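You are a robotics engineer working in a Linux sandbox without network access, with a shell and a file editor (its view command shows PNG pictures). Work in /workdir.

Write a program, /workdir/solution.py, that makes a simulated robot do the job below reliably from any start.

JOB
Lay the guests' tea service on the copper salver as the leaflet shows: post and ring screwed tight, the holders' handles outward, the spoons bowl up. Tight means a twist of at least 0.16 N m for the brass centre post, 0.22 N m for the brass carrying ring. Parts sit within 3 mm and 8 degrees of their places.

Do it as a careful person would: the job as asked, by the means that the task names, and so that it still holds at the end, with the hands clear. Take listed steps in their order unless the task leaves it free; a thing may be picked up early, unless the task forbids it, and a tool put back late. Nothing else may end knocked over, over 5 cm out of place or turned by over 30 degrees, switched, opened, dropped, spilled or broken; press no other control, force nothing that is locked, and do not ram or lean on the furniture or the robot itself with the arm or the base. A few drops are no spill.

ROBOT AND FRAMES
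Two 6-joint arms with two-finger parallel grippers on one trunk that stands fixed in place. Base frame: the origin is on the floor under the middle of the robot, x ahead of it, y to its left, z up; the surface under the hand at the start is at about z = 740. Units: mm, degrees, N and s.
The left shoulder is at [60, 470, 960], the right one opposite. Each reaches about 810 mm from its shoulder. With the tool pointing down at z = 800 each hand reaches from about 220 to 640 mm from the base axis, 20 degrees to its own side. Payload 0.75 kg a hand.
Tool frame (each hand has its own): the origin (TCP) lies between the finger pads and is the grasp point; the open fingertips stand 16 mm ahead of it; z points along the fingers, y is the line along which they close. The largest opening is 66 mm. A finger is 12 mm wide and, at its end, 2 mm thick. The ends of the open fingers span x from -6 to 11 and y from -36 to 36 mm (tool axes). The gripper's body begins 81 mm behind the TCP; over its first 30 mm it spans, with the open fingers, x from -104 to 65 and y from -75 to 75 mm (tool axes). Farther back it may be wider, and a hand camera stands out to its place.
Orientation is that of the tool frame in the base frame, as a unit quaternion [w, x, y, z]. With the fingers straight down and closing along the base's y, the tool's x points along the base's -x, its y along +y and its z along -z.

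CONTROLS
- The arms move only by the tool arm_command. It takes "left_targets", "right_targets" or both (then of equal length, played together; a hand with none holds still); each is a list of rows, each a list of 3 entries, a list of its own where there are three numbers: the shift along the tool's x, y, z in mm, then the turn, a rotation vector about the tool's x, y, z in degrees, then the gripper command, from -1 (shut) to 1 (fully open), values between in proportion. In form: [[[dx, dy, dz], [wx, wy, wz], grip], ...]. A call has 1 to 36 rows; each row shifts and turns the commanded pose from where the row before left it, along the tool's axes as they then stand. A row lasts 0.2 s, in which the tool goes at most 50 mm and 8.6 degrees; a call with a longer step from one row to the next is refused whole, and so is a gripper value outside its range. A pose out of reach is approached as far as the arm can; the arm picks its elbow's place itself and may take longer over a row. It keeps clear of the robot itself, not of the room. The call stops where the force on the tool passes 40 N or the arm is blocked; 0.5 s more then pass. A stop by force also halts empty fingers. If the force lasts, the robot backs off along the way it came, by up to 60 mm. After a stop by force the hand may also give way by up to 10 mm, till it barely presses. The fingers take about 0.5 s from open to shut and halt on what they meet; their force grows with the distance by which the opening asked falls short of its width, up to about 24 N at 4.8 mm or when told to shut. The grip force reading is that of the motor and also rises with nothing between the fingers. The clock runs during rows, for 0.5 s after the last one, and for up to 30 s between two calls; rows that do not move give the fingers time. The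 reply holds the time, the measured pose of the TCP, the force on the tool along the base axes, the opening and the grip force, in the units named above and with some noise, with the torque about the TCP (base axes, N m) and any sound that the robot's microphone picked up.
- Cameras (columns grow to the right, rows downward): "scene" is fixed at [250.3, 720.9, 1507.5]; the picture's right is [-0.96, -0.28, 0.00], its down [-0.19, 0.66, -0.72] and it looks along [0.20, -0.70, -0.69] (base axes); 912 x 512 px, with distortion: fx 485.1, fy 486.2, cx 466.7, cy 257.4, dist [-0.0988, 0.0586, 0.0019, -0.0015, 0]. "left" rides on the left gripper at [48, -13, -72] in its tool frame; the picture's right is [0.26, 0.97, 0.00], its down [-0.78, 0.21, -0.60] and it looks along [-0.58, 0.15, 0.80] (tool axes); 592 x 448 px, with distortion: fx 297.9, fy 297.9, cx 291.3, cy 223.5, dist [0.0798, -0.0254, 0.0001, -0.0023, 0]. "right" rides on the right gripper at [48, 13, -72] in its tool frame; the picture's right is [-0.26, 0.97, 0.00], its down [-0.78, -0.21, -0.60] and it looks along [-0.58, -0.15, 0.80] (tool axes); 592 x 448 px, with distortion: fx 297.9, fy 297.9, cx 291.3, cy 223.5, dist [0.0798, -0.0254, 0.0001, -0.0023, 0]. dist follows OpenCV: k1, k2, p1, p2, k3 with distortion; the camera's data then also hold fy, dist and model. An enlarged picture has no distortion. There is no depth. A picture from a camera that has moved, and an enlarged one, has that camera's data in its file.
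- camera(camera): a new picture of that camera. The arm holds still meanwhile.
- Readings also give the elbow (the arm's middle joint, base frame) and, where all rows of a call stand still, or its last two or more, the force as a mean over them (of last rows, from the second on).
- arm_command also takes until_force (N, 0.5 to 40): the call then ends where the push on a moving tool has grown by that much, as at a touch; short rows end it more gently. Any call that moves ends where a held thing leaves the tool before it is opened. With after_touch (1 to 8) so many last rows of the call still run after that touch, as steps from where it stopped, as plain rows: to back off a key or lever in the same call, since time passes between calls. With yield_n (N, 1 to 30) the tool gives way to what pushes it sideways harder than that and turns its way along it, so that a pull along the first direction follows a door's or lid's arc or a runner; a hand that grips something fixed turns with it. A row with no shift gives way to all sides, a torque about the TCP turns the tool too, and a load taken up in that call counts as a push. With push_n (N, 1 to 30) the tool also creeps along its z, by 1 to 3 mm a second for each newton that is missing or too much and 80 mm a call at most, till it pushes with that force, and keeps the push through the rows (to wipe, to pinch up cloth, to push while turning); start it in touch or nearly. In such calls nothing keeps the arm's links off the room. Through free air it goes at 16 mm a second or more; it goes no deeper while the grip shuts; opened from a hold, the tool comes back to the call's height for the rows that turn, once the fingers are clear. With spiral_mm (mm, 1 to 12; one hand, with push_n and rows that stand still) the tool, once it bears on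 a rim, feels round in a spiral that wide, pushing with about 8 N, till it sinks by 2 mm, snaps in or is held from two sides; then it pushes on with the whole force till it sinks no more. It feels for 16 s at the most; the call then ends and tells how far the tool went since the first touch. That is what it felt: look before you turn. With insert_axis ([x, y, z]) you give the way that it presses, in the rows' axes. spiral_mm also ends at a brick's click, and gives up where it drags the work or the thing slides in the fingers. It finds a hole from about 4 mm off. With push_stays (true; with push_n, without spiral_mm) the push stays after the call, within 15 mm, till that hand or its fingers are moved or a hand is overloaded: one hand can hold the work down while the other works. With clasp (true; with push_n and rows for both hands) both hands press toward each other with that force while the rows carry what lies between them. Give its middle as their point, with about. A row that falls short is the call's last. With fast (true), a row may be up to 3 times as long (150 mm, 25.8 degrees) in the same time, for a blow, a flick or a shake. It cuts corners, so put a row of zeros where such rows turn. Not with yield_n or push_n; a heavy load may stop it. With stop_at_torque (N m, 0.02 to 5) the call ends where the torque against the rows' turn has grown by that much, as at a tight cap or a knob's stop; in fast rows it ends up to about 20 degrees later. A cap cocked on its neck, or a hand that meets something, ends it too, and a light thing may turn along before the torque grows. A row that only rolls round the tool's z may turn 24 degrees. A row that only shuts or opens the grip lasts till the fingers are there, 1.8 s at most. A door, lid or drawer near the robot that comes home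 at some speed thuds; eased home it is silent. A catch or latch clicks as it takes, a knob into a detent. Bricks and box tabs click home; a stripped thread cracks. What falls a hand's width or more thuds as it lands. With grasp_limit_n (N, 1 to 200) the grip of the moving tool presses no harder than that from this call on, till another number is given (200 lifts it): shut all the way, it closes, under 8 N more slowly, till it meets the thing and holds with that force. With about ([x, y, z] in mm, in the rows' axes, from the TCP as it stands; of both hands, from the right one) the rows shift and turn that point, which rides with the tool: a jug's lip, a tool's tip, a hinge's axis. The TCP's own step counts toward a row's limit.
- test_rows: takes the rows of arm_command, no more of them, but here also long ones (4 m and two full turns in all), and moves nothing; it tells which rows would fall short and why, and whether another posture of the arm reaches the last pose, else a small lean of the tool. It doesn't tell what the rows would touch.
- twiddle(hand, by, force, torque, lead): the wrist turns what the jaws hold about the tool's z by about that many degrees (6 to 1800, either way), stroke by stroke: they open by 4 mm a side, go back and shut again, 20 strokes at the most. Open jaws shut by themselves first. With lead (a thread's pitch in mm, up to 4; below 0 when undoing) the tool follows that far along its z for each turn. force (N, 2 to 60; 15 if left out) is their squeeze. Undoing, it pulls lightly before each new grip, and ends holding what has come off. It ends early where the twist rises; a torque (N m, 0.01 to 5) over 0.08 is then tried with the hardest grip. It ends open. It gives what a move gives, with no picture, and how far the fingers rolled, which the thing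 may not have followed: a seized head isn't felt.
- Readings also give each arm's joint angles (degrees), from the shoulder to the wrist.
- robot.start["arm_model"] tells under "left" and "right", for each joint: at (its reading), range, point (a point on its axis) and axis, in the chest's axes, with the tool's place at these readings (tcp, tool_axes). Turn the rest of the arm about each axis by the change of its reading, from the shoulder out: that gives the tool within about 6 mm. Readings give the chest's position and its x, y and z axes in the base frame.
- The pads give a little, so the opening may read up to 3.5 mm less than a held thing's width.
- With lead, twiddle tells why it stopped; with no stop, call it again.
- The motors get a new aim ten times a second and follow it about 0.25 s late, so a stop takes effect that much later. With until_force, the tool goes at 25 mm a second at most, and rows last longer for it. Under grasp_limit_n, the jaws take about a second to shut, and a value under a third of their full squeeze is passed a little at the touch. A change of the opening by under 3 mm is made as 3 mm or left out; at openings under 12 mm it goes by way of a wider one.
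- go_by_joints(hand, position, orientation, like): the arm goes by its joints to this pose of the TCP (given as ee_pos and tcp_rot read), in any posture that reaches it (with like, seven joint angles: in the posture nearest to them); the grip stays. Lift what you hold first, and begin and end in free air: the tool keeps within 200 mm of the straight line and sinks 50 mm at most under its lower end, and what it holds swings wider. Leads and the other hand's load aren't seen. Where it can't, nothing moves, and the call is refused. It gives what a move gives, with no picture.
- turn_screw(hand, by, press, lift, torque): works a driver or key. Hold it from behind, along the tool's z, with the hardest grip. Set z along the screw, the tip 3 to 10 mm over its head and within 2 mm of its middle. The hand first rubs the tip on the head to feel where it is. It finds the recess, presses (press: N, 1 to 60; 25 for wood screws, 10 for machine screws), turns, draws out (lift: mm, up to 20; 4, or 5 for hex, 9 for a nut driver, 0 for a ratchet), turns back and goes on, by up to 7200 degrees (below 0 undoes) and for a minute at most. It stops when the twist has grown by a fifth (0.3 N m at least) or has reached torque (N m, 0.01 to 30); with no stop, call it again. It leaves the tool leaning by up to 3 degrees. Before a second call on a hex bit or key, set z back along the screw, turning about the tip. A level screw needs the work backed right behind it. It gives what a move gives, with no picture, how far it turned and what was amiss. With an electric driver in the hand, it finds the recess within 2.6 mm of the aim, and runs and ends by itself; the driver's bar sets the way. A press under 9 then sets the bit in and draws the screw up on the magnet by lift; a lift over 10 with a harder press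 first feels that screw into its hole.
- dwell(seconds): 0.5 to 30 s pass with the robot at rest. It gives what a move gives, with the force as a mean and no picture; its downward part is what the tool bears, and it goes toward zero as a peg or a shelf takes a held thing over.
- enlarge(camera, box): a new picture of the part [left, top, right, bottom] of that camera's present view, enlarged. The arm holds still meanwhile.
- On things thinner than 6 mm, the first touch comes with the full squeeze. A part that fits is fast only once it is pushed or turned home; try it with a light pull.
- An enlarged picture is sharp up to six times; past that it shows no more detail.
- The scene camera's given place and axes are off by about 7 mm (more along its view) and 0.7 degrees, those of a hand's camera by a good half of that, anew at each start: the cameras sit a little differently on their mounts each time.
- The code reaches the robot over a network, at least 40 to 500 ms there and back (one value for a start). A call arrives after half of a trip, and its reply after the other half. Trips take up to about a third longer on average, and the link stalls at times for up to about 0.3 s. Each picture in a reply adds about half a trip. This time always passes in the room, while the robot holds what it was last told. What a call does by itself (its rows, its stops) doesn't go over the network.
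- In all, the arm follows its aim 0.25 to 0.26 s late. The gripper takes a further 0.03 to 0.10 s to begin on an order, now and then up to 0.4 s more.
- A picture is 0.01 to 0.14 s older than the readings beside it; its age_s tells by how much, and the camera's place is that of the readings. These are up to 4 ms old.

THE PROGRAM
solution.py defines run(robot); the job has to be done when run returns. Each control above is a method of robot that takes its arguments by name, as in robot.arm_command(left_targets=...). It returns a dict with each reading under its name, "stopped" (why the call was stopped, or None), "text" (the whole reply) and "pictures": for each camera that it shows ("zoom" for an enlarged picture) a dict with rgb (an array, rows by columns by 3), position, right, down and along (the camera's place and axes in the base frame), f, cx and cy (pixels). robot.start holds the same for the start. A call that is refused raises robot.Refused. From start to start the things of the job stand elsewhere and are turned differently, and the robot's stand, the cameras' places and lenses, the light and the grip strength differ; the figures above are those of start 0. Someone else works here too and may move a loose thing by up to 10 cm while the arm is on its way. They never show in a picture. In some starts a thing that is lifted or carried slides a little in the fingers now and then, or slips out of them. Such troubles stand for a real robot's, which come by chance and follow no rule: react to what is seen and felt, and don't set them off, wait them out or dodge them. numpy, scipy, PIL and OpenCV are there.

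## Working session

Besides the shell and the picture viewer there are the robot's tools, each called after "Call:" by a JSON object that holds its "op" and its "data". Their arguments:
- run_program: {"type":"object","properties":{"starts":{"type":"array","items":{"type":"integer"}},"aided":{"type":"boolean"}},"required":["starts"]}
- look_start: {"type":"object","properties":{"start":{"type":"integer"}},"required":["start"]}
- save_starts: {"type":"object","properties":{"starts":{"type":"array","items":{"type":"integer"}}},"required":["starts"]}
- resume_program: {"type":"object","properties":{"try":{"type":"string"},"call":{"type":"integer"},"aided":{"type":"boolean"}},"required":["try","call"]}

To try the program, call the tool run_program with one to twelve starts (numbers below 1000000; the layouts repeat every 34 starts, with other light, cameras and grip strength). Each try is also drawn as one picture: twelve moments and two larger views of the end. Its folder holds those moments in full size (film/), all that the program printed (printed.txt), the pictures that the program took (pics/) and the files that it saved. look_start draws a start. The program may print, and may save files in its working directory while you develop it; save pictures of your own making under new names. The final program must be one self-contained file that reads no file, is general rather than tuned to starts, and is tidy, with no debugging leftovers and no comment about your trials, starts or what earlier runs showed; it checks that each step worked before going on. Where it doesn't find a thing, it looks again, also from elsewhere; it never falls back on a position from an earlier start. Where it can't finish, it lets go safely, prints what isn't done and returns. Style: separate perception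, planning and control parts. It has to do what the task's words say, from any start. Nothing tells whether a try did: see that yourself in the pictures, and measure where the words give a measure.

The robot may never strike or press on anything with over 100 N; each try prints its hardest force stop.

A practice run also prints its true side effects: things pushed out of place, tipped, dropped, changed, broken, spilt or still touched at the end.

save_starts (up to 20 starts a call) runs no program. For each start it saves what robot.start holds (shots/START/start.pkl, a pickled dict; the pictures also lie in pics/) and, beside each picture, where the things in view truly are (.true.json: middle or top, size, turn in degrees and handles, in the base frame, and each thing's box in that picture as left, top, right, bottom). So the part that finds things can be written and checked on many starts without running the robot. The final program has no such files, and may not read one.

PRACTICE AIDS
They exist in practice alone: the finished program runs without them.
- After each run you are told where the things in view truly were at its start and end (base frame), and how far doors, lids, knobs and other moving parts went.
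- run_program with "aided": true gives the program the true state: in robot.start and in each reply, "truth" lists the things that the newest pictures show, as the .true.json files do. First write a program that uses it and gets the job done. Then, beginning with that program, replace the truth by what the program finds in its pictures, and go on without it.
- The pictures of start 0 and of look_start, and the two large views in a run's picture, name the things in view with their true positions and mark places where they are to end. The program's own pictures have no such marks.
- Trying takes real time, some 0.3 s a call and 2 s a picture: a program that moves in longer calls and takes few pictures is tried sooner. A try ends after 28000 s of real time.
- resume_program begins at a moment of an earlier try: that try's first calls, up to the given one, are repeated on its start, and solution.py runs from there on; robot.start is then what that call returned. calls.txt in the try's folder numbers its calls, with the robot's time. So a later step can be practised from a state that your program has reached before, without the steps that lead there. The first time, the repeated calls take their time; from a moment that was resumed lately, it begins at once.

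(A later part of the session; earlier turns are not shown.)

```bash
cd /workdir; cat src/d_planning.py
```

```text
# ======================================================================================================================
# Planning
# ======================================================================================================================

JOINT_LOW = np.array([-130, -95, 19, -110, 9, -166]) * DEG
JOINT_HIGH = np.array([130, 69, 166, 110, 121, 166]) * DEG
JOINT_EASE = np.array([10, 6, 22, 50, 23, 20]) * DEG       # nearer than this to a limit, a posture is less welcome
LONGEST_SPAN, EASY_SPAN = 604.0, 596.0                      # from the shoulder to the wrist
CARRY_HEIGHT = 852.0                                        # over all loose things but the post, wherever they may be
HOVER = 12.0                                                # over the rim that a thing is put into
RELAY_COST = 4.0                                            # of setting a thing down and taking it anew
CLOSE_COST = 8.0                                            # of a pose that leaves next to no room


def strain(joints):
    """A cost that grows towards the limits of the joints; infinite beyond them."""
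    room = np.minimum(joints - JOINT_LOW, JOINT_HIGH - joints)
    return np.where(np.all(room > 0, -1), np.sum(np.maximum(1 - room / JOINT_EASE, 0) ** 2, -1), np.inf)


def within_reach(hand, tools, point=np.zeros(3), span=LONGEST_SPAN):
    """The tool pose(s), leaned about a point of the tool as far as the arm's length demands, and those leans."""
    pivot = carry(tools, point)
    to_wrist, to_shoulder = wrist_of(tools) - pivot, SHOULDER[hand] - pivot
    a, b = norm(to_wrist), norm(to_shoulder)
    lean = np.maximum(np.arccos(np.clip(np.sum(to_wrist * to_shoulder, -1) / (a * b), -1, 1))
                      - np.arccos(np.clip((a * a + b * b - span ** 2) / (2 * a * b), -1, 1)), 0)
    return turned_about(pivot, unit(np.cross(to_wrist, to_shoulder)) * lean[..., None]) @ tools, lean


def between(start, end, count):
    """Poses along the straight way from one pose to another, both included."""
    share = np.linspace(0, 1, count)[:, None]
    poses = start @ to_pose(share * to_step(inverse(start) @ end))
    poses[:, :3, 3] = start[:3, 3] + share * (end[:3, 3] - start[:3, 3])
    return poses


class Clutter:
    """All that the arm has to keep clear of: a height map grown by several margins, and the column on the salver.

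    The column's dish overhangs, so it is kept as a table of distances by radius and height instead. `close` is the
    cost of going very close to things.
    """

    STEP, LOW, SIZE = 2.5, np.array([0.0, -700.0]), np.array([400, 640])
    MARGINS = (0, 2.5, 5, 7.5, 10, 15)

    def __init__(self, world, without=None, unseen=0.0, close=CLOSE_COST):
        self.finger_costs = np.array([np.inf, close, 2, 0.8, 0.3, 0.1, 0])          # by the number of margins that are kept
        self.body_costs = np.array([np.inf, np.inf, close, 3, 1.2, 0.4, 0])
        mat, salver = world.calibration.mat(), world.calibration.salver()
        column = [thing for thing in world.others(without) if thing.place is not None and thing.kind in (POST, DISH, RING)]
        self.axis, free = salver[:3, 3].astype(np.float32), np.ones((64, 220), np.uint8)
        for thing in column:
            free[self.column_cells(carry(thing.pose, thing.kind.fine_skin))] = 0
        self.column = cv2.distanceTransform(free, cv2.DIST_L2, 5)
        cells = np.column_stack(grid(*(low + self.STEP * np.arange(size) for low, size in zip(self.LOW, self.SIZE)), [0]))
        tops = np.maximum(self.surroundings(world, cells), unseen)
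        points = np.vstack([carry(salver, SALVER_SKIN), carry(mat, MAT_SKIN)] + [
            carry(thing.pose, thing.kind.skin) for thing in world.others(without) if thing not in column])
        np.maximum.at(tops, self.cells(points), points[:, 2])
        tops, ground = (layer.reshape(self.SIZE).astype(np.float32) for layer in (tops, world.level(cells)))
        self.maps = []
        for margin in self.MARGINS:
            disc = cv2.getStructuringElement(cv2.MORPH_ELLIPSE, (2 * int(margin / self.STEP) + 1,) * 2)
            self.maps.append(np.maximum(cv2.dilate(tops, disc) + margin, cv2.dilate(ground, disc) + 0.4 * margin - 1.2).ravel())

    @staticmethod
    def surroundings(world, cells):
        """The heights of the robot's own stand, of the leaflet, and of what else may stand behind the mat."""
        back = inverse(world.calibration.mat())
        x, y, _ = carry(back, cells).T
        beside = [points[:, 1].min() - 12 for points in (carry(back @ thing.pose, thing.kind.hull) for thing in world.things)
                  if points[:, 0].max() > LEAFLET_FOOT and points[:, 1].min() > 100]
        leaflet = (x > LEAFLET_FOOT) & (y > LEAFLET_SPAN[0]) & (y < min(beside + [LEAFLET_SPAN[1]]))
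        return np.max([np.where(leaflet, np.minimum(TABLE_Z + 2.5 * (x - LEAFLET_FOOT), 1020), 0),
                       np.where((x > LEAFLET_FOOT - 15) & (y <= LEAFLET_SPAN[0] - 100), TABLE_Z + 50, 0),
                       np.where(cells[:, 0] < 178, 838, 0)]
                      + [np.where(norm(cells[:, :2] - shoulder[:2]) < 95, 1030, 0) for shoulder in SHOULDER.values()], 0)

    def cells(self, points):
        i, j = (np.clip((points[..., axis] - np.float32(self.LOW[axis])) * np.float32(1 / self.STEP) + np.float32(0.5),
                        0, int(self.SIZE[axis]) - 1).astype(np.int32) for axis in (X, Y))
        return i * int(self.SIZE[1]) + j

    def column_cells(self, points):
        x, y, z = (points[..., axis] - self.axis[axis] for axis in (X, Y, Z))
        return np.minimum(np.sqrt(x * x + y * y) + 0.5, 63).astype(np.int32), np.clip(z + 0.5, 0, 219).astype(np.int32)

    def margins_kept(self, points, sag=0.0):
        """For each set of points, how many of the margins all of them keep."""
        cells, heights = self.cells(points), points[..., 2] - np.float32(sag)
        kept, live = np.full(len(points), len(self.maps)), np.arange(len(points))
        for heightmap in self.maps[::-1]:
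            live = live[np.any(heights[live] < heightmap[cells[live]], 1)]
            kept[live] -= 1
        gap = self.column[self.column_cells(points[kept > 0])].min(1, initial=99)
        kept[kept > 0] = np.minimum(kept[kept > 0], np.searchsorted(self.MARGINS, gap - 1))
        return kept

    def room(self, hand, joints, openings, load=np.zeros((0, 3)), stride=1):
        """The margins that the fingers and their load keep, and those that the rest of the arm keeps."""
        frames = joint_frames(hand, joints)
        tools = frames[-1].astype(np.float32)
        finger, kept = FINGER_SKIN[::stride].astype(np.float32), []
        for side in (1, -1):
            moved = tools @ shift(y=side * np.broadcast_to(openings, len(tools)) / 2).astype(np.float32)
            kept.append(self.margins_kept(carry(moved, finger * np.float32([1, side, 1]))))
        kept.append(self.margins_kept(carry(tools, load.astype(np.float32))))
        body = np.concatenate([carry(tools, BODY_SKIN[hand][::stride].astype(np.float32)),
                               carry(frames[3].astype(np.float32), FOREARM_SKIN[::stride].astype(np.float32))], 1)
        return np.min(kept, 0), self.margins_kept(body, 3.0)

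    def cost(self, hand, joints, openings):
        costs = np.zeros(len(joints))
        for stride in (13, 1):
            live = np.isfinite(costs)
            fingers, body = self.room(hand, joints[live], openings[live], stride=stride)
            costs[live] = self.finger_costs[fingers] + self.body_costs[body]
        return costs


class Grasp:
    """One or many ways to hold a thing: the tool's pose in the thing's frame, and what goes with it.

    The fingers come from `back` behind it with that `opening`, pass the thing's side for the last `depth` of the way,
    and close to the `width`.
    """

    def __init__(self, *fields):
        self.fields = [np.asarray(field) for field in fields]
        self.pose, self.width, self.opening, self.back, self.depth, self.cost = self.fields

    def __getitem__(self, index):
        return Grasp(*(field[index] for field in self.fields))

    def shifted_to(self, pose):
        return Grasp(pose, *self.fields[1:])

    @property
    def coaxial(self):
        """Whether it will do for screwing: the tool's axis is the thing's, and a hoop isn't held edge to edge."""
        point, along = self.pose[..., :3, 3], self.pose[..., :3, 2]
        return (along[..., 2] < -np.cos(6 * DEG)) & (norm(point[..., :2] + 4 * along[..., :2]) < 3) & (self.width < 30)


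def touches(kind, pose, opening, margin):
    """Whether the gripper at a pose in the thing's frame comes within the margin of the thing."""
    points = carry(inverse(pose), kind.skin).astype(np.float32)
    near = on_finger(points[(np.abs(points[:, 0]) < 32) & (points[:, 2] < FINGERTIP + 3)], opening)
    return (FINGER.contains(near[near[:, 1] > -3], margin).any()
            or any(body.contains(points[points[:, 2] < -62], 6).any() for body in GRIPPER_BODY.values()))


@functools.cache
def grasps_of(kind):
    """The grasps in which only the pads touch a thing of the kind; for a round one, those with one heading."""
    pitches = np.r_[np.arange(-60, 61, 5), 68, 76, np.arange(90, 271, 18), -76, -68] * DEG
    rows = []
    for site in kind.sites:
        opening = site.opening
        nearby = kind.fine_skin[norm(kind.fine_skin - site.point) < opening / 2 + 35]
        for heading, pitch in itertools.product(site.headings, pitches):
            poses = (shift(*site.point) @ turn(Z, heading - np.pi / 2) @ shift(np.arange(-6, 7, 2) if site.slack else [0])
                     @ turn(Y, np.pi + pitch) @ shift(-site.aside, 0, site.depth - FINGERTIP))
            (width, middle), pose = min(((pinch(carry(inverse(pose), nearby), opening), pose) for pose in poses),
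                                        key=lambda option: option[0][0])
            pose = pose @ shift(y=middle * (site.slack > 0))
            if width < site.width + site.slack + 0.5 and not any(touches(kind, pose @ shift(z=-gap), opening, 1.5) for gap in (0, 25)):
                back = max(40, FINGERTIP + 15 - carry(inverse(pose), kind.hull)[:, 2].min())
                rows.append((pose, max(width, site.width), opening, back, site.depth + 8, site.hold + site.swivel * abs(wrap(pitch))))
    return Grasp(*zip(*rows))


def handling_costs(clutter, hand, poses, grasps, depth):
    """The cost of taking a thing from each of the poses, or of leaving it there, with each of the grasps.

    `depth` is how far the thing has to move straight up or down there.
    """
    tools = poses[:, None] @ grasps.pose
    costs = np.where(tools[..., 2, 2] < -0.15, 0.3 * (1 + tools[..., 2, 2]) + 2 * np.abs(tools[..., 2, 1]), np.inf)
    live = np.nonzero(np.isfinite(costs))
    costs[live] += strain(joints_for(hand, within_reach(hand, tools[live])[0]))
    for share_back, rise, most_lean in ((0, 0, 2), (0, depth, 3), (0, depth + HOVER, 5), (0.5, 0, 4), (1, 0, 8)):
        live = np.nonzero(np.isfinite(costs))
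        for part in np.array_split(np.arange(len(live[0])), len(live[0]) // 500 + 1):
            index = live[0][part], live[1][part]
            station, lean = within_reach(hand, shift(z=rise) @ tools[index] @ shift(z=-share_back * grasps.back[index[1]]))
            joints = joints_for(hand, station)
            cost = np.where(lean < most_lean * DEG, 0.2 * strain(joints) + lean / (most_lean * DEG), np.inf)
            fine = np.isfinite(cost)
            if (rise != depth or not rise) and fine.any():
                cost[fine] += (0.4 if share_back or rise else 1) * clutter.cost(hand, joints[fine], grasps.opening[index[1]][fine])
            costs[index] += cost
    return costs


class Place:
    """Where a thing may be put: its pose, the turns about its axis that will do, with their costs, and its depth.

    A thing with a `foot` of some radius may be let go slightly tipped, and then settles by itself.
    """

    def __init__(self, pose, depth=0.0, spins=(0.0,), spin_costs=0.0, name=None, threaded=False, foot=0.0):
        self.pose, self.depth, self.name, self.threaded, self.foot = pose, depth, name, threaded, foot
        self.poses, self.pose_costs = pose @ turn(Z, spins), np.broadcast_to(spin_costs, len(spins))

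    def allow_tipping(self):
        tips = shift(z=self.foot * np.sin(TIP)) @ turn(Z, circle(6)) @ turn(X, TIP) @ turn(Z, -circle(6))
        self.poses = np.vstack([self.poses, *(self.pose @ tips[:, None] @ inverse(self.pose) @ self.poses)])
        self.pose_costs, self.foot = np.concatenate([self.pose_costs] + 6 * [self.pose_costs + 1.0]), 0.0

    def costs(self, clutter, hand, grasps):
        costs = handling_costs(clutter, hand, self.poses, grasps, self.depth) + self.pose_costs[:, None]
        return costs + np.where(grasps.coaxial, 40 * (np.pi - tilt_of(grasps.pose)), np.inf) if self.threaded else costs


TIP = 5 * DEG
FEET = {HOLDER: 20.0, GLASS: 17.5, LID: 29.0}
ANY_SPIN = circle(24)
DEPTHS = {POST: 10.0, DISH: 44.0, RING: 10.0, HOLDER: 7.0, GLASS: 22.0, LID: 6.0, SPOON: 40.0}


def places_for(world, kind):
    """The places of a kind on the salver, from the hardest to reach to the easiest.

    A thing that goes into another one is aimed halfway between its true place and the other's mouth.
    """
    poses, below = world.calibration.salver() @ LAYOUT[kind], {GLASS: HOLDER, LID: GLASS}.get(kind)
    for thing in world.of_kind(below):
        if thing.place is not None:
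            poses[thing.place, :2, 3] = (poses[thing.place, :2, 3] + carry(thing.pose, below.height * UP)[:2]) / 2
    spins = np.zeros(1) if kind is HOLDER else circle(24 if kind.period else 48)
    spin_costs = 0.8 * np.abs(wrap(spins - SPOON_SPIN, np.pi)) * (kind is SPOON)
    places = [Place(pose, DEPTHS[kind], spins, spin_costs, name, kind in TIGHT, FEET.get(kind, 0.0))
              for name, pose in enumerate(poses)]
    shoulders = [SHOULDER["right"]] if kind is SPOON else SHOULDER.values()
    return sorted(places, key=lambda place: -min(norm(place.pose[:2, 3] - shoulder[:2]) for shoulder in shoulders))


def on_salver(world, thing):
    return norm(thing.middle[:2] - world.calibration.salver()[:2, 3]) < SALVER_RADIUS


def origin_of(world, thing):
    """The place that a thing is to be taken from. An upright spoon turns a little to suit the fingers."""
    kind, upright = thing.kind, tilt_of(thing.pose) < 20 * DEG
    if kind is SPOON and upright:
        spins = np.arange(-75, 91, 15) * DEG
        return Place(thing.pose, DEPTHS[kind], spins, 1.5 * spins ** 2)
    return Place(thing.pose, DEPTHS[kind] * on_salver(world, thing), (0.0,) if kind.period else ANY_SPIN)


def free_spots(world, thing, radius):
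    """Spots on the mat with so much room about them, apart from the thing; those first that both hands reach."""
    mat, salver = world.calibration.mat(), world.calibration.salver()
    others = np.vstack([carry(other.pose, other.kind.hull) for other in world.others(thing)] + [carry(mat, MAT_SKIN)])
    spots = carry(mat, np.column_stack(grid(*(np.arange(low + radius + 4, high - radius - 4, 12)
                                              for low, high in MAT_EXTENT.T), [0])))
    free = np.minimum(cKDTree(others[:, :2]).query(spots[:, :2])[0], norm(spots[:, :2] - salver[:2, 3]) - SALVER_RADIUS)
    farthest = np.max([norm(spots[:, :2] - shoulder[:2]) for shoulder in SHOULDER.values()], 0)
    order = np.argsort(farthest - 3 * np.minimum(free - radius, 45))
    chosen = []
    for spot in spots[order[free[order] > radius + 10]]:
        if len(chosen) < 12 and all(norm(spot - other) > 50 for other in chosen):
            chosen.append(spot)
    return np.reshape(chosen, (-1, 3))


def stopovers(world, thing, lean=0):
    """Free places where the thing may be set down with that lean, to be taken anew."""
    kind = thing.kind
    if lean:
        spots = free_spots(world, thing, kind.shape.radius)[:4]
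        return [Place(pose, 0.0, (0.0,) if kind.period else ANY_SPIN)
                for pose in stood(kind, rest_turns(kind, lean)[::5], spots, spots[:, 2]).reshape(-1, 4, 4)]
    if kind is SPOON:
        return [Place(pose, DEPTHS[kind], ANY_SPIN) for pose in world.empty_sockets()]
    return [Place(shift(*spot), 0.0, circle(12) if kind.period else ANY_SPIN)
            for spot in free_spots(world, thing, norm(kind.hull[:, :2]).max())]


def last_resorts(world, thing, pose):
    """The place that a held thing came from, and free places where it may be left with the lean that it has at the pose."""
    spots, turns = free_spots(world, thing, thing.kind.shape.radius), turn(Z, circle(8)) @ shift(*-pose[:3, 3]) @ pose
    return [origin_of(world, thing)] + [Place(pose) for pose in stood(thing.kind, turns, spots, spots[:, 2]).reshape(-1, 4, 4)]


class Transfer:
    """A plan to take a thing with one hand and put it down; `via` is the place, if that isn't yet its own."""

    def __init__(self, cost, thing=None, hand=None, via=None, grasp_costs=None, tipping=False):
        self.cost, self.thing, self.hand, self.via, self.grasp_costs = cost, thing, hand, via, grasp_costs
        self.tipping, self.grasp = tipping, None

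    def misgivings(self):
        """The costs that a failure with the chosen grasp adds to all grasps, most to those like it."""
        if self.grasp is None:
            return 1.0
        steps = to_step(inverse(self.grasp.pose) @ grasps_of(self.thing.kind).pose)
        return 0.3 + 1.2 * np.exp(-norm(steps[:, :3]) / 15 - norm(steps[:, 3:]) / (25 * DEG))


def plan_transfer(world, things, place, penalties, close):
    """The best way to bring one of the things to the place, or at least nearer to it; None if there is none.

    `penalties` maps a thing and a hand to the cost of each grasp that earlier failures add; `close` is as for Clutter.
    """
    kind = things[0].kind
    grasps, clutters = grasps_of(kind), {thing: Clutter(world, thing, close=close) for thing in things}
    taking = {(thing, hand): origin_of(world, thing).costs(clutters[thing], hand, grasps).min(0) + grasps.cost
              + penalties.get((thing, hand), 0) for thing in things for hand in SIDE}
    ease = {thing: min(taking[thing, hand].min() for hand in SIDE) for thing in things}
    things = sorted((thing for thing in things if np.isfinite(ease[thing])), key=ease.get)
    if not things:
        return None
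    if kind is SPOON:
        # A spoon in a tube bars the way to the stands behind it, so the awkward ones go first.
        things = [max(things, key=lambda thing: ease[thing] + 99 * on_salver(world, thing))]
    clutter = clutters[things[0]] if len(things) == 1 else Clutter(world, close=close)
    leaving = {hand: place.costs(clutter, hand, grasps).min(0) for hand in SIDE}
    tipping = place.foot and min((costs + grasps.cost).min() for costs in leaving.values()) > 2.5
    if tipping:
        place.allow_tipping()
        leaving = {hand: place.costs(clutter, hand, grasps).min(0) for hand in SIDE}
    best = min((Transfer((taking[thing, hand] + leaving[hand]).min(), thing, hand, None, leaving[hand], tipping)
                for thing in things for hand in SIDE), key=lambda plan: plan.cost)
    for thing in things:
        if ease[thing] + RELAY_COST > best.cost or thing.place is not None:
            break
        for via in stopovers(world, thing):
            there = {hand: via.costs(clutters[thing], hand, grasps) for hand in SIDE}
            if not kind.period:
                there = {hand: costs.min(0, keepdims=True) for hand, costs in there.items()}
            onward = np.min([(there[hand] + leaving[hand] + grasps.cost).min(1) for hand in SIDE], 0)
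            for hand in SIDE:
                totals = (there[hand] + taking[thing, hand]).min(1) + onward + RELAY_COST
                if totals.min() < best.cost:
                    spin = totals.argmin()
                    stop = Place(via.poses[spin], via.depth) if kind.period else via
                    best = Transfer(totals.min(), thing, hand, stop, there[hand][spin])
            if best.cost < 2 * RELAY_COST:
                return best
    if np.isfinite(best.cost):
        return best
    return plan_righting(world, things, taking, clutters) if things[0].place is None else None


def plan_righting(world, things, taking, clutters):
    """A transfer that leaves one of the things upright, or else lying so that it can be set upright; or None."""
    best, grasps = Transfer(np.inf), grasps_of(things[0].kind)
    from_the_top = np.where(tilt_of(grasps.pose) > 117 * DEG, grasps.cost, np.inf)
    for thing in things:
        for lean in (lean for lean in thing.kind.rests if lean * DEG < tilt_of(thing.pose) + 10 * DEG and lean < 110):
            for via in stopovers(world, thing, lean):
                if norm(via.pose[:2, 3] - thing.pose[:2, 3]) < 30 and not lean or best.cost < lean / 10:
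                    continue
                there = {hand: via.costs(clutters[thing], hand, grasps).min(0) for hand in SIDE}
                onward = min((costs + from_the_top).min() for costs in there.values()) + lean / 10
                best = min([best] + [Transfer((there[hand] + taking[thing, hand]).min() + onward, thing, hand, via, there[hand])
                                     for hand in SIDE], key=lambda plan: plan.cost)
    return best if np.isfinite(best.cost) else None


def plan_grip(world, plan, penalty, near=None):
    """The grasp for a transfer and the tool's pose for it, if need be near a given one; None if there is none."""
    origin, grasps = origin_of(world, plan.thing), grasps_of(plan.thing.kind)
    costs = origin.costs(Clutter(world, plan.thing), plan.hand, grasps) + grasps.cost + plan.grasp_costs + penalty
    tools = origin.poses[:, None] @ grasps.pose
    if near is not None:
        costs += 4 * norm(to_step(inverse(near) @ tools)[..., 3:]) + 0.02 * norm(tools[..., :3, 3] - near[:3, 3])
    spin, index = np.unravel_index(costs.argmin(), costs.shape)
    return (index, tools[spin, index]) if np.isfinite(costs.min()) else None


def plan_release(clutter, hand, grasp, places, near=None):
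    """The first of the places that a held thing can be put in, and its pose there; None if there is none."""
    for place in places:
        costs = place.costs(clutter, hand, grasp[None])[:, 0]
        if near is not None:
            costs += 4 * norm(to_step(inverse(near) @ place.poses @ grasp.pose)[..., 3:])
        if np.isfinite(costs.min()):
            return place, place.poses[costs.argmin()]
    return None


def rising(hand, joints, lift):
    """The joint angles along a straight lift; the tool leans where the arm would be too short."""
    start = tool_pose(hand, joints)
    span = np.linspace(max(norm(wrist_of(start) - SHOULDER[hand]), EASY_SPAN), EASY_SPAN, 12)
    tools = within_reach(hand, shift(*np.linspace(np.zeros(3), lift, 12).T) @ start, span=span)[0]
    way = np.unwrap(np.vstack([joints, joints_for(hand, tools)[1:]]), axis=0)
    way = way[:np.argmax(np.r_[np.isnan(way).any(1), True])]
    return np.clip(way, np.minimum(JOINT_LOW, joints), np.maximum(JOINT_HIGH, joints))


def plan_route(clutter, hand, start, goal, opening, load=np.zeros((0, 3)), lowest=CARRY_HEIGHT):
    """Legs of joint angles from start to goal: up, across and down, as low as is free; None if no height is."""
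    def kept(leg):
        return np.minimum(*clutter.room(hand, leg, opening, load))

    def way_up(joints, height):
        tool = tool_pose(hand, joints)
        rise = max(0, height - carry(tool, np.vstack([[0, opening / 2, FINGERTIP], [0, -opening / 2, FINGERTIP], load]))[:, 2].min())
        drifts = np.zeros(2), 0.3 * unit(tool[:2, 3] - clutter.axis[:2]), -0.6 * tool[:2, 2]
        ways = [rising(hand, joints, rise * np.r_[drift, 1]) for drift in drifts]
        way, margins = max(((way, kept(way)) for way in ways), key=lambda option: (option[1].min(), option[1].mean()))
        return way if margins.min() >= min(margins[0], 4) else None

    for height in np.arange(lowest, 1130, 22):
        up, down = way_up(start, height), way_up(goal, height)
        if up is not None and down is not None:
            across = np.linspace(up[-1], down[-1], int(np.abs(down[-1] - up[-1]).max() / (1.5 * DEG)) + 3)
            if kept(across).min() == len(clutter.MARGINS):
                return [up, across, down[::-1]]
    return None


SIGHT_SPAN, SIGHT_CELLS = np.array([0.88, 0.66]), 41        # the tangents of half the cameras' angles of view


@functools.cache
def sight_of(hand):
    """Which directions of a hand's camera the open fingers leave free."""
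    rays = np.column_stack(grid(*(np.linspace(-span, span, SIGHT_CELLS) for span in SIGHT_SPAN), [1]))
    hidden = fingers_hide(carry(CAMERA_MOUNT[hand], 300 * rays), CAMERA_MOUNT[hand][:3, 3], FULL_OPENING, 5)
    return np.pad(~hidden.reshape(SIGHT_CELLS, SIGHT_CELLS)[1:-1, 1:-1], 1)


def coverage(hand, cameras, spots):
    """How well, from 0 to 1, a camera at each of the poses shows what stands at each of the spots."""
    shown = 1
    for height in (0, 45):
        ahead = carry(inverse(cameras), spots + height * UP)
        slant = ahead[..., :2] / np.maximum(ahead[..., 2:], 1) / SIGHT_SPAN
        index = np.round((np.clip(slant, -1, 1) + 1) * (SIGHT_CELLS - 1) / 2).astype(int)
        shown = shown * sight_of(hand)[index[..., 0], index[..., 1]]
    distance = norm(spots - cameras[..., None, :3, 3])
    steepness = (cameras[..., None, 2, 3] - spots[:, 2]) / distance
    return shown * np.clip((450 - distance) / 170, 0, 1) * np.clip((steepness - 0.45) / 0.25, 0, 1)


def plan_look(clutter, hand, joints, spots, needs, earlier=(), distances=(220, 340)):
    """The posture whose picture does most for the spots' needs, and its gain.

    It keeps away from the places of the earlier views' cameras.
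    """
    count = 5000
    targets = spots[RANDOM.choice(len(spots), count, p=needs / needs.sum())]
    azimuth, spin, slant, distance = RANDOM.uniform([0, 0, 0, distances[0]], [2 * np.pi, 2 * np.pi, 0.8, distances[1]],
                                                    (count, 4)).T
    cameras = (shift(*targets.T) @ turn(Z, azimuth) @ turn(Y, np.pi + slant) @ turn(Z, spin) @ shift(z=-distance)
               @ turn(X, -20 * DEG))
    postures = joints_for(hand, cameras @ inverse(CAMERA_MOUNT[hand]))
    live = np.flatnonzero(strain(postures) < 0.5)[:600]
    live = live[np.minimum(*clutter.room(hand, postures[live], FULL_OPENING)) == len(clutter.MARGINS)]
    if not len(live):
        return None, 0.0
    gains = coverage(hand, cameras[live], spots) @ needs
    merits = gains * (1 - 0.05 * np.abs(postures[live] - joints).max(1))
    for view in earlier:
        merits *= np.clip(norm(cameras[live, :3, 3] - view.camera[:3, 3]) / 120, 0.3, 1)
    return postures[live[merits.argmax()]], gains[merits.argmax()]
```

```bash
cd /workdir; cat src/b_models.py
```

```text
# ======================================================================================================================
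# Models of the things and of the gripper
# ======================================================================================================================

TABLE_Z, MAT_Z = 740.0, 752.0
MAT_EXTENT = np.array([[-149.0, -359.0], [168.4, 357.4]])      # in the mat's frame, whose origin is under the salver
LEAFLET_FOOT, LEAFLET_SPAN = 198.0, (-260.0, 345.0)            # the strip behind the mat in which the leaflet leans
SALVER_RADIUS, SALVER_FLOOR = 126.0, 4.0
EDGE_SPACING = 1.5


class Piece:
    """A turned piece: its profile (radius, height) runs from below, round the outside, to the top."""

    def __init__(self, profile, place=np.eye(4), solid=True, clarity=1.0, crease=25 * DEG):
        self.profile, self.place = np.array(profile, float), place
        self.solid, self.clarity, self.crease = solid, clarity, crease
        self.steps = np.diff(self.profile, axis=0)
        self.normals = unit(np.column_stack([self.steps[:, 1], -self.steps[:, 0]]))

    def rims(self):
        """Samples of its circular edges: point, tangent, the normals of both faces, whether sharp, clarity."""
        linear, rows = self.place[:3, :3], []
        for (radius, height), below, above in zip(self.profile[1:-1], self.normals[:-1], self.normals[1:]):
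            angle = circle(max(10, int(2 * np.pi * radius * norm(linear[:, 0]) / EDGE_SPACING)))
            out = np.column_stack([np.cos(angle), np.sin(angle), 0 * angle])
            faces = [(out * across + UP * along) @ np.linalg.inv(linear) for across, along in (below, above)]
            sharp = np.full(len(angle), below @ above < np.cos(self.crease))
            rows.append(np.column_stack([carry(self.place, out * radius + UP * height), np.cross(UP, out) @ linear.T,
                                         *faces, sharp, np.full(len(angle), self.clarity)]))
        return rows

    def flanks(self):
        """Samples along its sides, whose outline depends on the view: radius, height, direction, side, clarity."""
        rows = []
        for start, step in zip(self.profile, self.steps):
            count = int(round(norm(step) / EDGE_SPACING)) if abs(step[1]) > 0.01 else 0
            rows += [(*(start + step * (i + 0.5) / count), *step, side, self.clarity)
                     for i in range(count) for side in (-1, 1)]
        return np.array(rows).reshape(-1, 6)

    def skin(self, spacing):
        points = []
        for start, step in zip(self.profile, self.steps):
            for radius, height in np.linspace(start, start + step, int(norm(step) / spacing) + 1, endpoint=False):
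                angle = circle(int(2 * np.pi * radius / spacing) + 2)
                points.append(np.column_stack([radius * np.cos(angle), radius * np.sin(angle), height + 0 * angle]))
        return carry(self.place, np.vstack(points + [[[0, 0, self.profile[-1, 1]]]]))


def rod(start, end, radius):
    """A round bar in the x-z plane."""
    dx, dz = np.subtract(end, start)
    return Piece([(radius, 0), (radius, np.hypot(dx, dz))], shift(start[0], 0, start[1]) @ turn(Y, np.arctan2(dx, dz)))


def line(start, end, faces=(UP, UP), sharp=True, spacing=EDGE_SPACING):
    """Samples of a straight edge, in the form of Piece.rims."""
    start, end = np.array(start, float), np.array(end, float)
    points = np.linspace(start, end, max(2, int(norm(end - start) / spacing)))
    return np.column_stack([points, np.tile([*unit(end - start), *faces[0], *faces[1], sharp, 1], (len(points), 1))])


class Shape:
    """The edges that a rigid thing shows to a camera, and what it hides from it."""

    def __init__(self, pieces=(), lines=()):
        self.pieces = list(pieces)
        self.rims = np.vstack([rows for piece in self.pieces for rows in piece.rims()] + list(lines))
        self.places = np.array([piece.place for piece in self.pieces]).reshape(-1, 4, 4)
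        self.backs = np.linalg.inv(self.places)
        flanks = [np.insert(piece.flanks(), 0, i, 1) for i, piece in enumerate(self.pieces)]
        self.flanks = np.vstack(flanks + [np.zeros((0, 7))])
        self.cones = np.array([(i, *(start - 0.15 * normal), *step) for i, piece in enumerate(self.pieces) if piece.solid
                               for start, step, normal in zip(piece.profile, piece.steps, piece.normals)]).reshape(-1, 5)
        self.centre = (self.rims[:, :3].min(0) + self.rims[:, :3].max(0)) / 2
        self.radius = norm(self.rims[:, :3] - self.centre).max() + 1

    def edges(self, eye, spacing):
        """The edge samples that are seen from the eye, about `spacing` apart: points, tangents, clarity."""
        rims, flanks = (rows[(np.arange(len(rows)) * 0.618034) % 1 < EDGE_SPACING / spacing]
                        for rows in (self.rims, self.flanks))
        first, second = (np.sum(rims[:, i:i + 3] * (eye - rims[:, :3]), 1) > 0 for i in (6, 9))
        rims = rims[(first != second) | (first & (rims[:, 12] > 0))]
        index = flanks[:, 0].astype(int)
        radius, height, widening, rise, side, clarity = flanks[:, 1:].T
        local = carry(self.backs, eye)[index]
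        cosine = (radius + widening / rise * (local[:, 2] - height)) / (norm(local[:, :2]) + 1e-9)
        angle = np.arctan2(local[:, 1], local[:, 0]) + side * np.arccos(np.clip(cosine, -1, 1))
        points, tangents = (np.einsum("nij,nj->ni", self.places[index, :3, :3],
                                      np.column_stack([r * np.cos(angle), r * np.sin(angle), z]))
                            for r, z in ((radius, height), (widening, rise)))
        outline = np.column_stack([points + self.places[index, :3, 3], tangents, clarity])[np.abs(cosine) < 1]
        samples = np.vstack([rims[:, [0, 1, 2, 3, 4, 5, 13]], outline])
        return samples[~self.hides(samples[:, :3], eye)]

    def hides(self, points, eye):
        """Whether the thing stands between the eye and each of the points."""
        rays = points - eye
        nearest = np.clip(rays @ (self.centre - eye) / np.sum(rays ** 2, 1), 0, 1)
        hidden = norm(eye + nearest[:, None] * rays - self.centre) < self.radius
        if not hidden.any():
            return hidden
        index = self.cones[:, 0].astype(int)
        radius, height, widening, rise = self.cones[:, 1:].T
        rise = np.where(np.abs(rise) < 1e-3, 1e-3, rise)
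        ex, ey, ez = carry(self.backs, eye)[index].T
        dx, dy, dz = (rays[hidden] @ self.backs[index, axis, :3].T for axis in (X, Y, Z))
        at_eye, growth = radius + widening / rise * (ez - height), widening / rise * dz
        a, b = dx * dx + dy * dy - growth ** 2 + 1e-12, dx * ex + dy * ey - at_eye * growth
        square = b * b - a * (ex * ex + ey * ey - at_eye ** 2)
        root, end, hit = np.sqrt(np.maximum(square, 0)), 1 - 0.8 / norm(rays[hidden])[:, None], False
        for along in ((-b - root) / a, (-b + root) / a):
            level = (ez + along * dz - height) / rise
            hit = hit | ((square > 0) & (level >= 0) & (level <= 1) & (along > 0) & (along < end)).any(1)
        hidden[hidden] = hit
        return hidden


class Blocks:
    """A body made of convex blocks, each given by its corners."""

    def __init__(self, blocks):
        self.corners = np.vstack(blocks).astype(float)
        hulls = [ConvexHull(block) for block in blocks]
        self.faces = [np.unique(hull.equations.round(4), axis=0).astype(np.float32) for hull in hulls]
        self.triangles = np.vstack([hull.points[hull.simplices] for hull in hulls])

    def contains(self, points, margin=0.0):
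        return np.any([(points @ faces[:, :3].T + faces[:, 3]).max(1) < margin for faces in self.faces], 0)

    def hides(self, points, eye, margin):
        hidden = np.zeros(len(points), bool)
        for faces in self.faces:
            rate = (points - eye) @ faces[:, :3].T
            crossing = (margin - faces[:, :3] @ eye - faces[:, 3]) / np.where(rate == 0, 1e-9, rate)
            enters, leaves = np.where(rate < 0, crossing, 0).max(1), np.where(rate >= 0, crossing, 1).min(1)
            hidden |= np.maximum(enters, 0) < np.minimum(leaves, 1)
        return hidden

    def skin(self, spacing):
        """Points on its surface, the corners among them."""
        points = []
        for triangle in self.triangles:
            count = int(norm(triangle - np.roll(triangle, 1, 0)).max() / spacing * 2) + 2
            a, b = grid(np.arange(count + 1), np.arange(count + 1))
            points.append(np.column_stack([a, b, count - a - b])[a + b <= count] @ triangle / count)
        points = np.vstack(points)
        return np.vstack([self.corners, sparse(points[~self.contains(points, -0.5)], spacing)])


def box(xs, ys, zs):
    return np.column_stack(grid(xs, ys, zs))


# The finger on the +y side, with y counted from half the opening. Sections: z, least and most x, least and most y.
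FINGER_SECTIONS = np.array([(16, -1.6, 8.5, 0.3, 2.3), (-20, -14.2, 16, 3.9, 17.3), (-37, -21, 20, 5.4, 24),
                            (-45, -28, 28, 6, 26), (-55, -29, 29, 7, 26), (-60, -21, 21, 7, 26), (-75, -20, 20, 7, 26)])
FINGER = Blocks([np.vstack([box(row[1:3], row[3:], row[:1]) for row in FINGER_SECTIONS[a:b]])
                 for a, b in ((0, 3), (2, 6), (5, 7))])
FINGER_OUTLINE = [(16, 17.33, -20), (8.46, 2.28, 16), (8.46, 0.57, 16), (-1.54, 0.57, 16), (-20.9, 5.82, -40)]
GRIPPER_BODY = {hand: Blocks([
    box((-18, 18), (-75, 75), (-98, -74)), box((-30, 30), (-75, 75), (-101, -95)), box((-38, 15), (-22, 22), (-135, -88)),
    box((18, 45), (-9 * side, -18 * side), (-89, -81)),
    np.array([(x, y * side, z) for x, z in ((54, -69), (65, -81), (52, -93), (41, -80)) for y in (-4, -24)]),
    np.array([(x, y, z) for x, z in ((-101, -95), (-111, -117), (-76, -139), (-38, -139), (-38, -116)) for y in (-23, 23)]),
    np.vstack([box((-42, 42), (-20, 20), (-225, -133)), box((-20, 20), (-42, 42), (-225, -133))])])
    for hand, side in SIDE.items()}
FINGER_SKIN, BODY_SKIN = FINGER.skin(5.5), {hand: body.skin(12) for hand, body in GRIPPER_BODY.items()}
FOREARM_SKIN = Piece([(28, -200), (28, 0)]).skin(25)


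def on_finger(points, opening):
    """Points of the tool frame, in the frame of the finger on their side."""
    folded = points.copy()
    folded[..., 1] = np.abs(folded[..., 1]) - opening / 2
    return folded


def fingers_hide(points, eye, opening, margin):
    return np.any([FINGER.hides(points * flip - [0, opening / 2, 0], eye * flip - [0, opening / 2, 0], margin)
                   for flip in np.array([[1, 1, 1], [1, -1, 1]])], 0)


def pinch(points, opening):
    """How wide the fingers stand when they have closed on points of the tool's frame, and where their middle is."""
    low, high, face = (np.interp(-points[:, 2], -FINGER_SECTIONS[:, 0], FINGER_SECTIONS[:, i]) for i in (1, 2, 3))
    caught = (points[:, 2] < FINGERTIP) & (points[:, 0] > low) & (points[:, 0] < high) & (np.abs(points[:, 1]) < opening / 2 + face)
    one, other = (np.max(side * points[caught, 1] - face[caught], initial=-opening) for side in (1, -1))
    return one + other, (one - other) / 2


def fingers_shape(opening):
    outlines = [np.add(FINGER_OUTLINE, [0, opening / 2, 0]) * [1, side, 1] for side in (1, -1)]
    return Shape(lines=[line(a, b, (-UP, -UP)) for outline in outlines for a, b in zip(outline, outline[1:])])


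class Site:
    """A place to pinch a thing: the point between the pads, the width, and the ways that the fingers may close.

    `headings` are the directions of the closing line about the thing's axis. `depth` tells how far the fingertips pass
    the point, and `aside` where it lies along the tool's x. `hold` is the cost of an insecure grip, and `swivel` that of
    each radian the tool leans. The grip may come out wider by `slack`, as on a curved wall, and the open fingers have
    `spare` more room than the width.
    """

    def __init__(self, point, width, headings=(0.0,), depth=11.0, hold=0.0, swivel=0.5, aside=3.0, slack=0.0, spare=16.0):
        self.point, self.width, self.headings, self.depth = np.array(point, float), width, headings, depth
        self.hold, self.swivel, self.aside, self.slack = hold, swivel, aside, slack
        self.opening = min(width + spare, FULL_OPENING)


class Kind:
    """A kind of part. `rests` are its leans when it lies loose, and `period` the turn that maps it onto itself."""

    def __init__(self, name, count, pieces, sites, rests, period=0.0, lines=(), bulk=None):
        self.name, self.count, self.sites, self.rests, self.period = name, count, sites, rests, period
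        self.shape = Shape(pieces, lines)
        self.skin, self.fine_skin = (np.vstack([piece.skin(step) for piece in bulk or pieces]) for step in (4.5, 1.8))
        hull = ConvexHull(self.skin)
        self.hull, self.faces = self.skin[hull.vertices], hull.equations[::4]
        self.height = self.skin[:, 2].max()
        self.templates = {}


def make_mat():
    (x0, y0), (x1, y1) = MAT_EXTENT
    corners, lines = np.array([(x0, y0, 0), (x1, y0, 0), (x1, y1, 0), (x0, y1, 0), (x0, y0, 0)]), []
    for a, b in zip(corners, corners[1:]):
        out, down = unit(np.cross(b - a, UP)), (TABLE_Z - MAT_Z) * UP
        lines += [line(a, b, (UP, out), False), line(a + down, b + down, (-UP, out), False)]
    return Shape([Piece([(0, 0), (11, 0), (11, 32), (4.6, 32), (4.6, 2)], place) for place in STANDS], lines)


def make_salver():
    pieces = [Piece([(0, 0), (119, 0), (126, 14), (122.8, 14), (118, 4), (0, 4)]),
              Piece([(17, 4), (16, 4), (14, 12), (3.9, 12), (3.9, 21), (3, 22), (0, 22)])]
    pieces += [Piece([(25, 0), (24, 0), (24, 7), (21.8, 7), (21, 0)], seat) for seat in SEATS]
    return Shape(pieces + [Piece([(8.4, 0), (7.4, 0), (7.4, 40), (6.1, 40), (5.2, 20)], tube) for tube in TUBES])


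def make_holder():
    body = [(0, 0), (20, 0), (20, 9.2), (28, 9.2), (28, 42)]
    bends = [(28, 16.8), (43.8, 18.4), (48.3, 22.7), (48.3, 35.8), (43.8, 40.2), (28, 39.1)]
    handle = [rod(a, b, 2.4) for a, b in zip(bends, bends[1:])]
    walls = [Site([26.7 * np.cos(a), 26.7 * np.sin(a), 37], 2.6, [a, a + np.pi], 6, 1.5, 1.0, slack=3.0, spare=13)
             for a in np.outer([1, -1], [90, 120, 135, 145, 150, 155, 160]).ravel() * DEG]
    return Kind("holder", 4, [Piece(body + [(26.4, 42), (25.5, 40.7), (25.5, 13), (0, 13)])] + handle,
                [Site((0, 0, 31), 56, circle(24)), Site((0, 0, 36), 56, circle(24), 6, 0.4)] + walls, (0, 90, 180), 2 * np.pi,
                bulk=[Piece(body + [(25.4, 42)])] + handle)


def make_glass():
    body = [(0, 0), (17.6, 0), (22.4, 6), (24.5, 17), (20.8, 45.5), (21.2, 55.5), (24.7, 71.6), (28.6, 86)]
    band = Piece([(27.1, 81.6), (27.5, 81.5), (28.6, 86), (28.2, 86.1), (27.1, 81.6), (27.5, 81.5)], crease=np.pi)
    return Kind("glass", 4, [Piece(body, solid=False, clarity=0.35, crease=np.pi), band],
                [Site((0, 0, 82), 57, depth=12, swivel=1.5), Site((0, 0, 50), 41.5, depth=9, hold=0.7, swivel=0.2)],
                (0, 86, 180), bulk=[Piece(body + [(27, 86)])])


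def make_lid():
    profile = [(0, 0), (24, 0), (24, 5.8), (29, 5.8), (29, 7.3), (22.3, 14.2), (13, 18.7), (3.5, 21), (6.5, 25), (6.5, 33),
               (2.5, 37), (0, 37)]
    sites = [Site((0, 0, 29), 13, depth=6), Site((0, 0, 6.6), 58, depth=4, hold=1.5)]
    return Kind("lid", 4, [Piece(profile, crease=33 * DEG)], sites, (0, 131))


def make_post():
    profile = [(0, 0), (13.3, 0), (13.1, 11.6), (7.7, 11.6), (5.7, 19), (5.7, 66), (13.8, 66), (13.8, 80), (3.8, 80),
               (3.8, 123), (3, 124), (0, 124)]
    return Kind("post", 1, [Piece(profile)], [Site((0, 0, 73), 27.6, aside=0)], (0, 90))


def make_ring():
    angle = np.arange(14) * np.pi / 6
    hoop = Piece(np.column_stack([16.8 + 3.3 * np.cos(angle), 3.3 * np.sin(angle)]), shift(z=33) @ turn(X, np.pi / 2),
                 crease=np.pi)
    sites = [Site((0, 0, 49.8), 6.6, FLAT, 10, aside=1, spare=24)] + [
        Site((0, 0, 33), 40.2, (0, np.pi), depth, hold, aside=aside)
        for depth, hold, aside in ((12, 0.3, 3.5), (20, 0.7, 3.5), (3, 1.3, 3.5), (3, 1.3, 6))]
    return Kind("ring", 1, [Piece([(4, 2), (5.2, 0), (11, 0), (9, 12), (5, 16), (0, 16)]), hoop], sites, (0, 99), np.pi)


def make_dish():
    outside, tube = [(0, 0), (26, 0), (34, 7), (38, 22)], [(9, 1.2), (9, 34), (4.2, 34), (4.2, 1)]
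    return Kind("dish", 1, [Piece(outside + [(36.7, 22), (33, 7.8), (25.7, 1.2)] + tube, crease=38 * DEG)],
                [Site((0, 0, 27), 18, depth=8)], (0, 158))


def make_spoon():
    angle = np.linspace(-np.pi / 2, np.pi / 2, 11)
    bowl = Piece(np.column_stack([9.4 * np.cos(angle), 89.6 + 15.4 * np.sin(angle)]), np.diag([1, 0.25, 1, 1]), crease=np.pi)
    stem = [(4, 0), (4.5, 28), (2.2, 76)]
    lines = [line((sx * r0, sy * 1.1, z0), (sx * r1, sy * 1.1, z1), ((sx, 0, 0), (0, sy, 0)), False)
             for (r0, z0), (r1, z1) in zip(stem, stem[1:]) for sx in (1, -1) for sy in (1, -1)]
    sites = [Site((0, 0, 90), 4.8, FLAT, 10, spare=27), Site((0, 0, 92), 4.8, FLAT, 5, 1.0, spare=27),
             Site((0, 0, 90), 19, (0, np.pi), 1, 6.0)]
    return Kind("spoon", 4, [bowl], sites, (0, 90), np.pi,
                lines, [bowl, Piece(stem, np.diag([1, 0.3, 1, 1]))])


FLAT = (np.pi / 2, -np.pi / 2)      # the headings that pinch a thing in the x-z plane by its faces
STANDS = shift(144.6, -135.0 - 42.0 * np.arange(4))
SEATS = turn(Z, circle(4)) @ shift(80, 0, SALVER_FLOOR)
TUBES = turn(Z, circle(4) + np.pi / 4) @ shift(94, 0, SALVER_FLOOR) @ turn(Z, np.pi / 2)
MAT, SALVER = make_mat(), make_salver()
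MAT_SKIN, SALVER_SKIN = (np.vstack([piece.skin(4.5) for piece in shape.pieces]) for shape in (MAT, SALVER))
SALVER_SKIN = SALVER_SKIN[SALVER_SKIN[:, 2] > SALVER_FLOOR + 1]
SPOON_SPIN = 0.0        # the leaflet turns the hollow of each bowl along a radius of the salver
POST, DISH, RING, HOLDER = make_post(), make_dish(), make_ring(), make_holder()
GLASS, LID, SPOON = make_glass(), make_lid(), make_spoon()
# The leaflet: where the things of each kind go in the salver's frame, in the order of its steps.
LAYOUT = {POST: shift(z=[12]), DISH: shift(z=[92]), RING: shift(z=[126]), HOLDER: SEATS, GLASS: SEATS @ shift(z=13),
          LID: SEATS @ shift(z=93.2), SPOON: TUBES}
KINDS = tuple(LAYOUT)
TIGHT = {POST: 0.16, RING: 0.22}        # N m
THREAD_DEPTH = 5.0                      # from where a thread takes hold to where it is home
GLASS_BAND = carry(turn(Z, circle(40)), [28.0, 0, 83.8])
HANDLE_EDGES = np.array([(x, y, 40, 1, 0, 0, 1) for x in np.arange(30, 48) for y in (-2.4, 2.4)])
```

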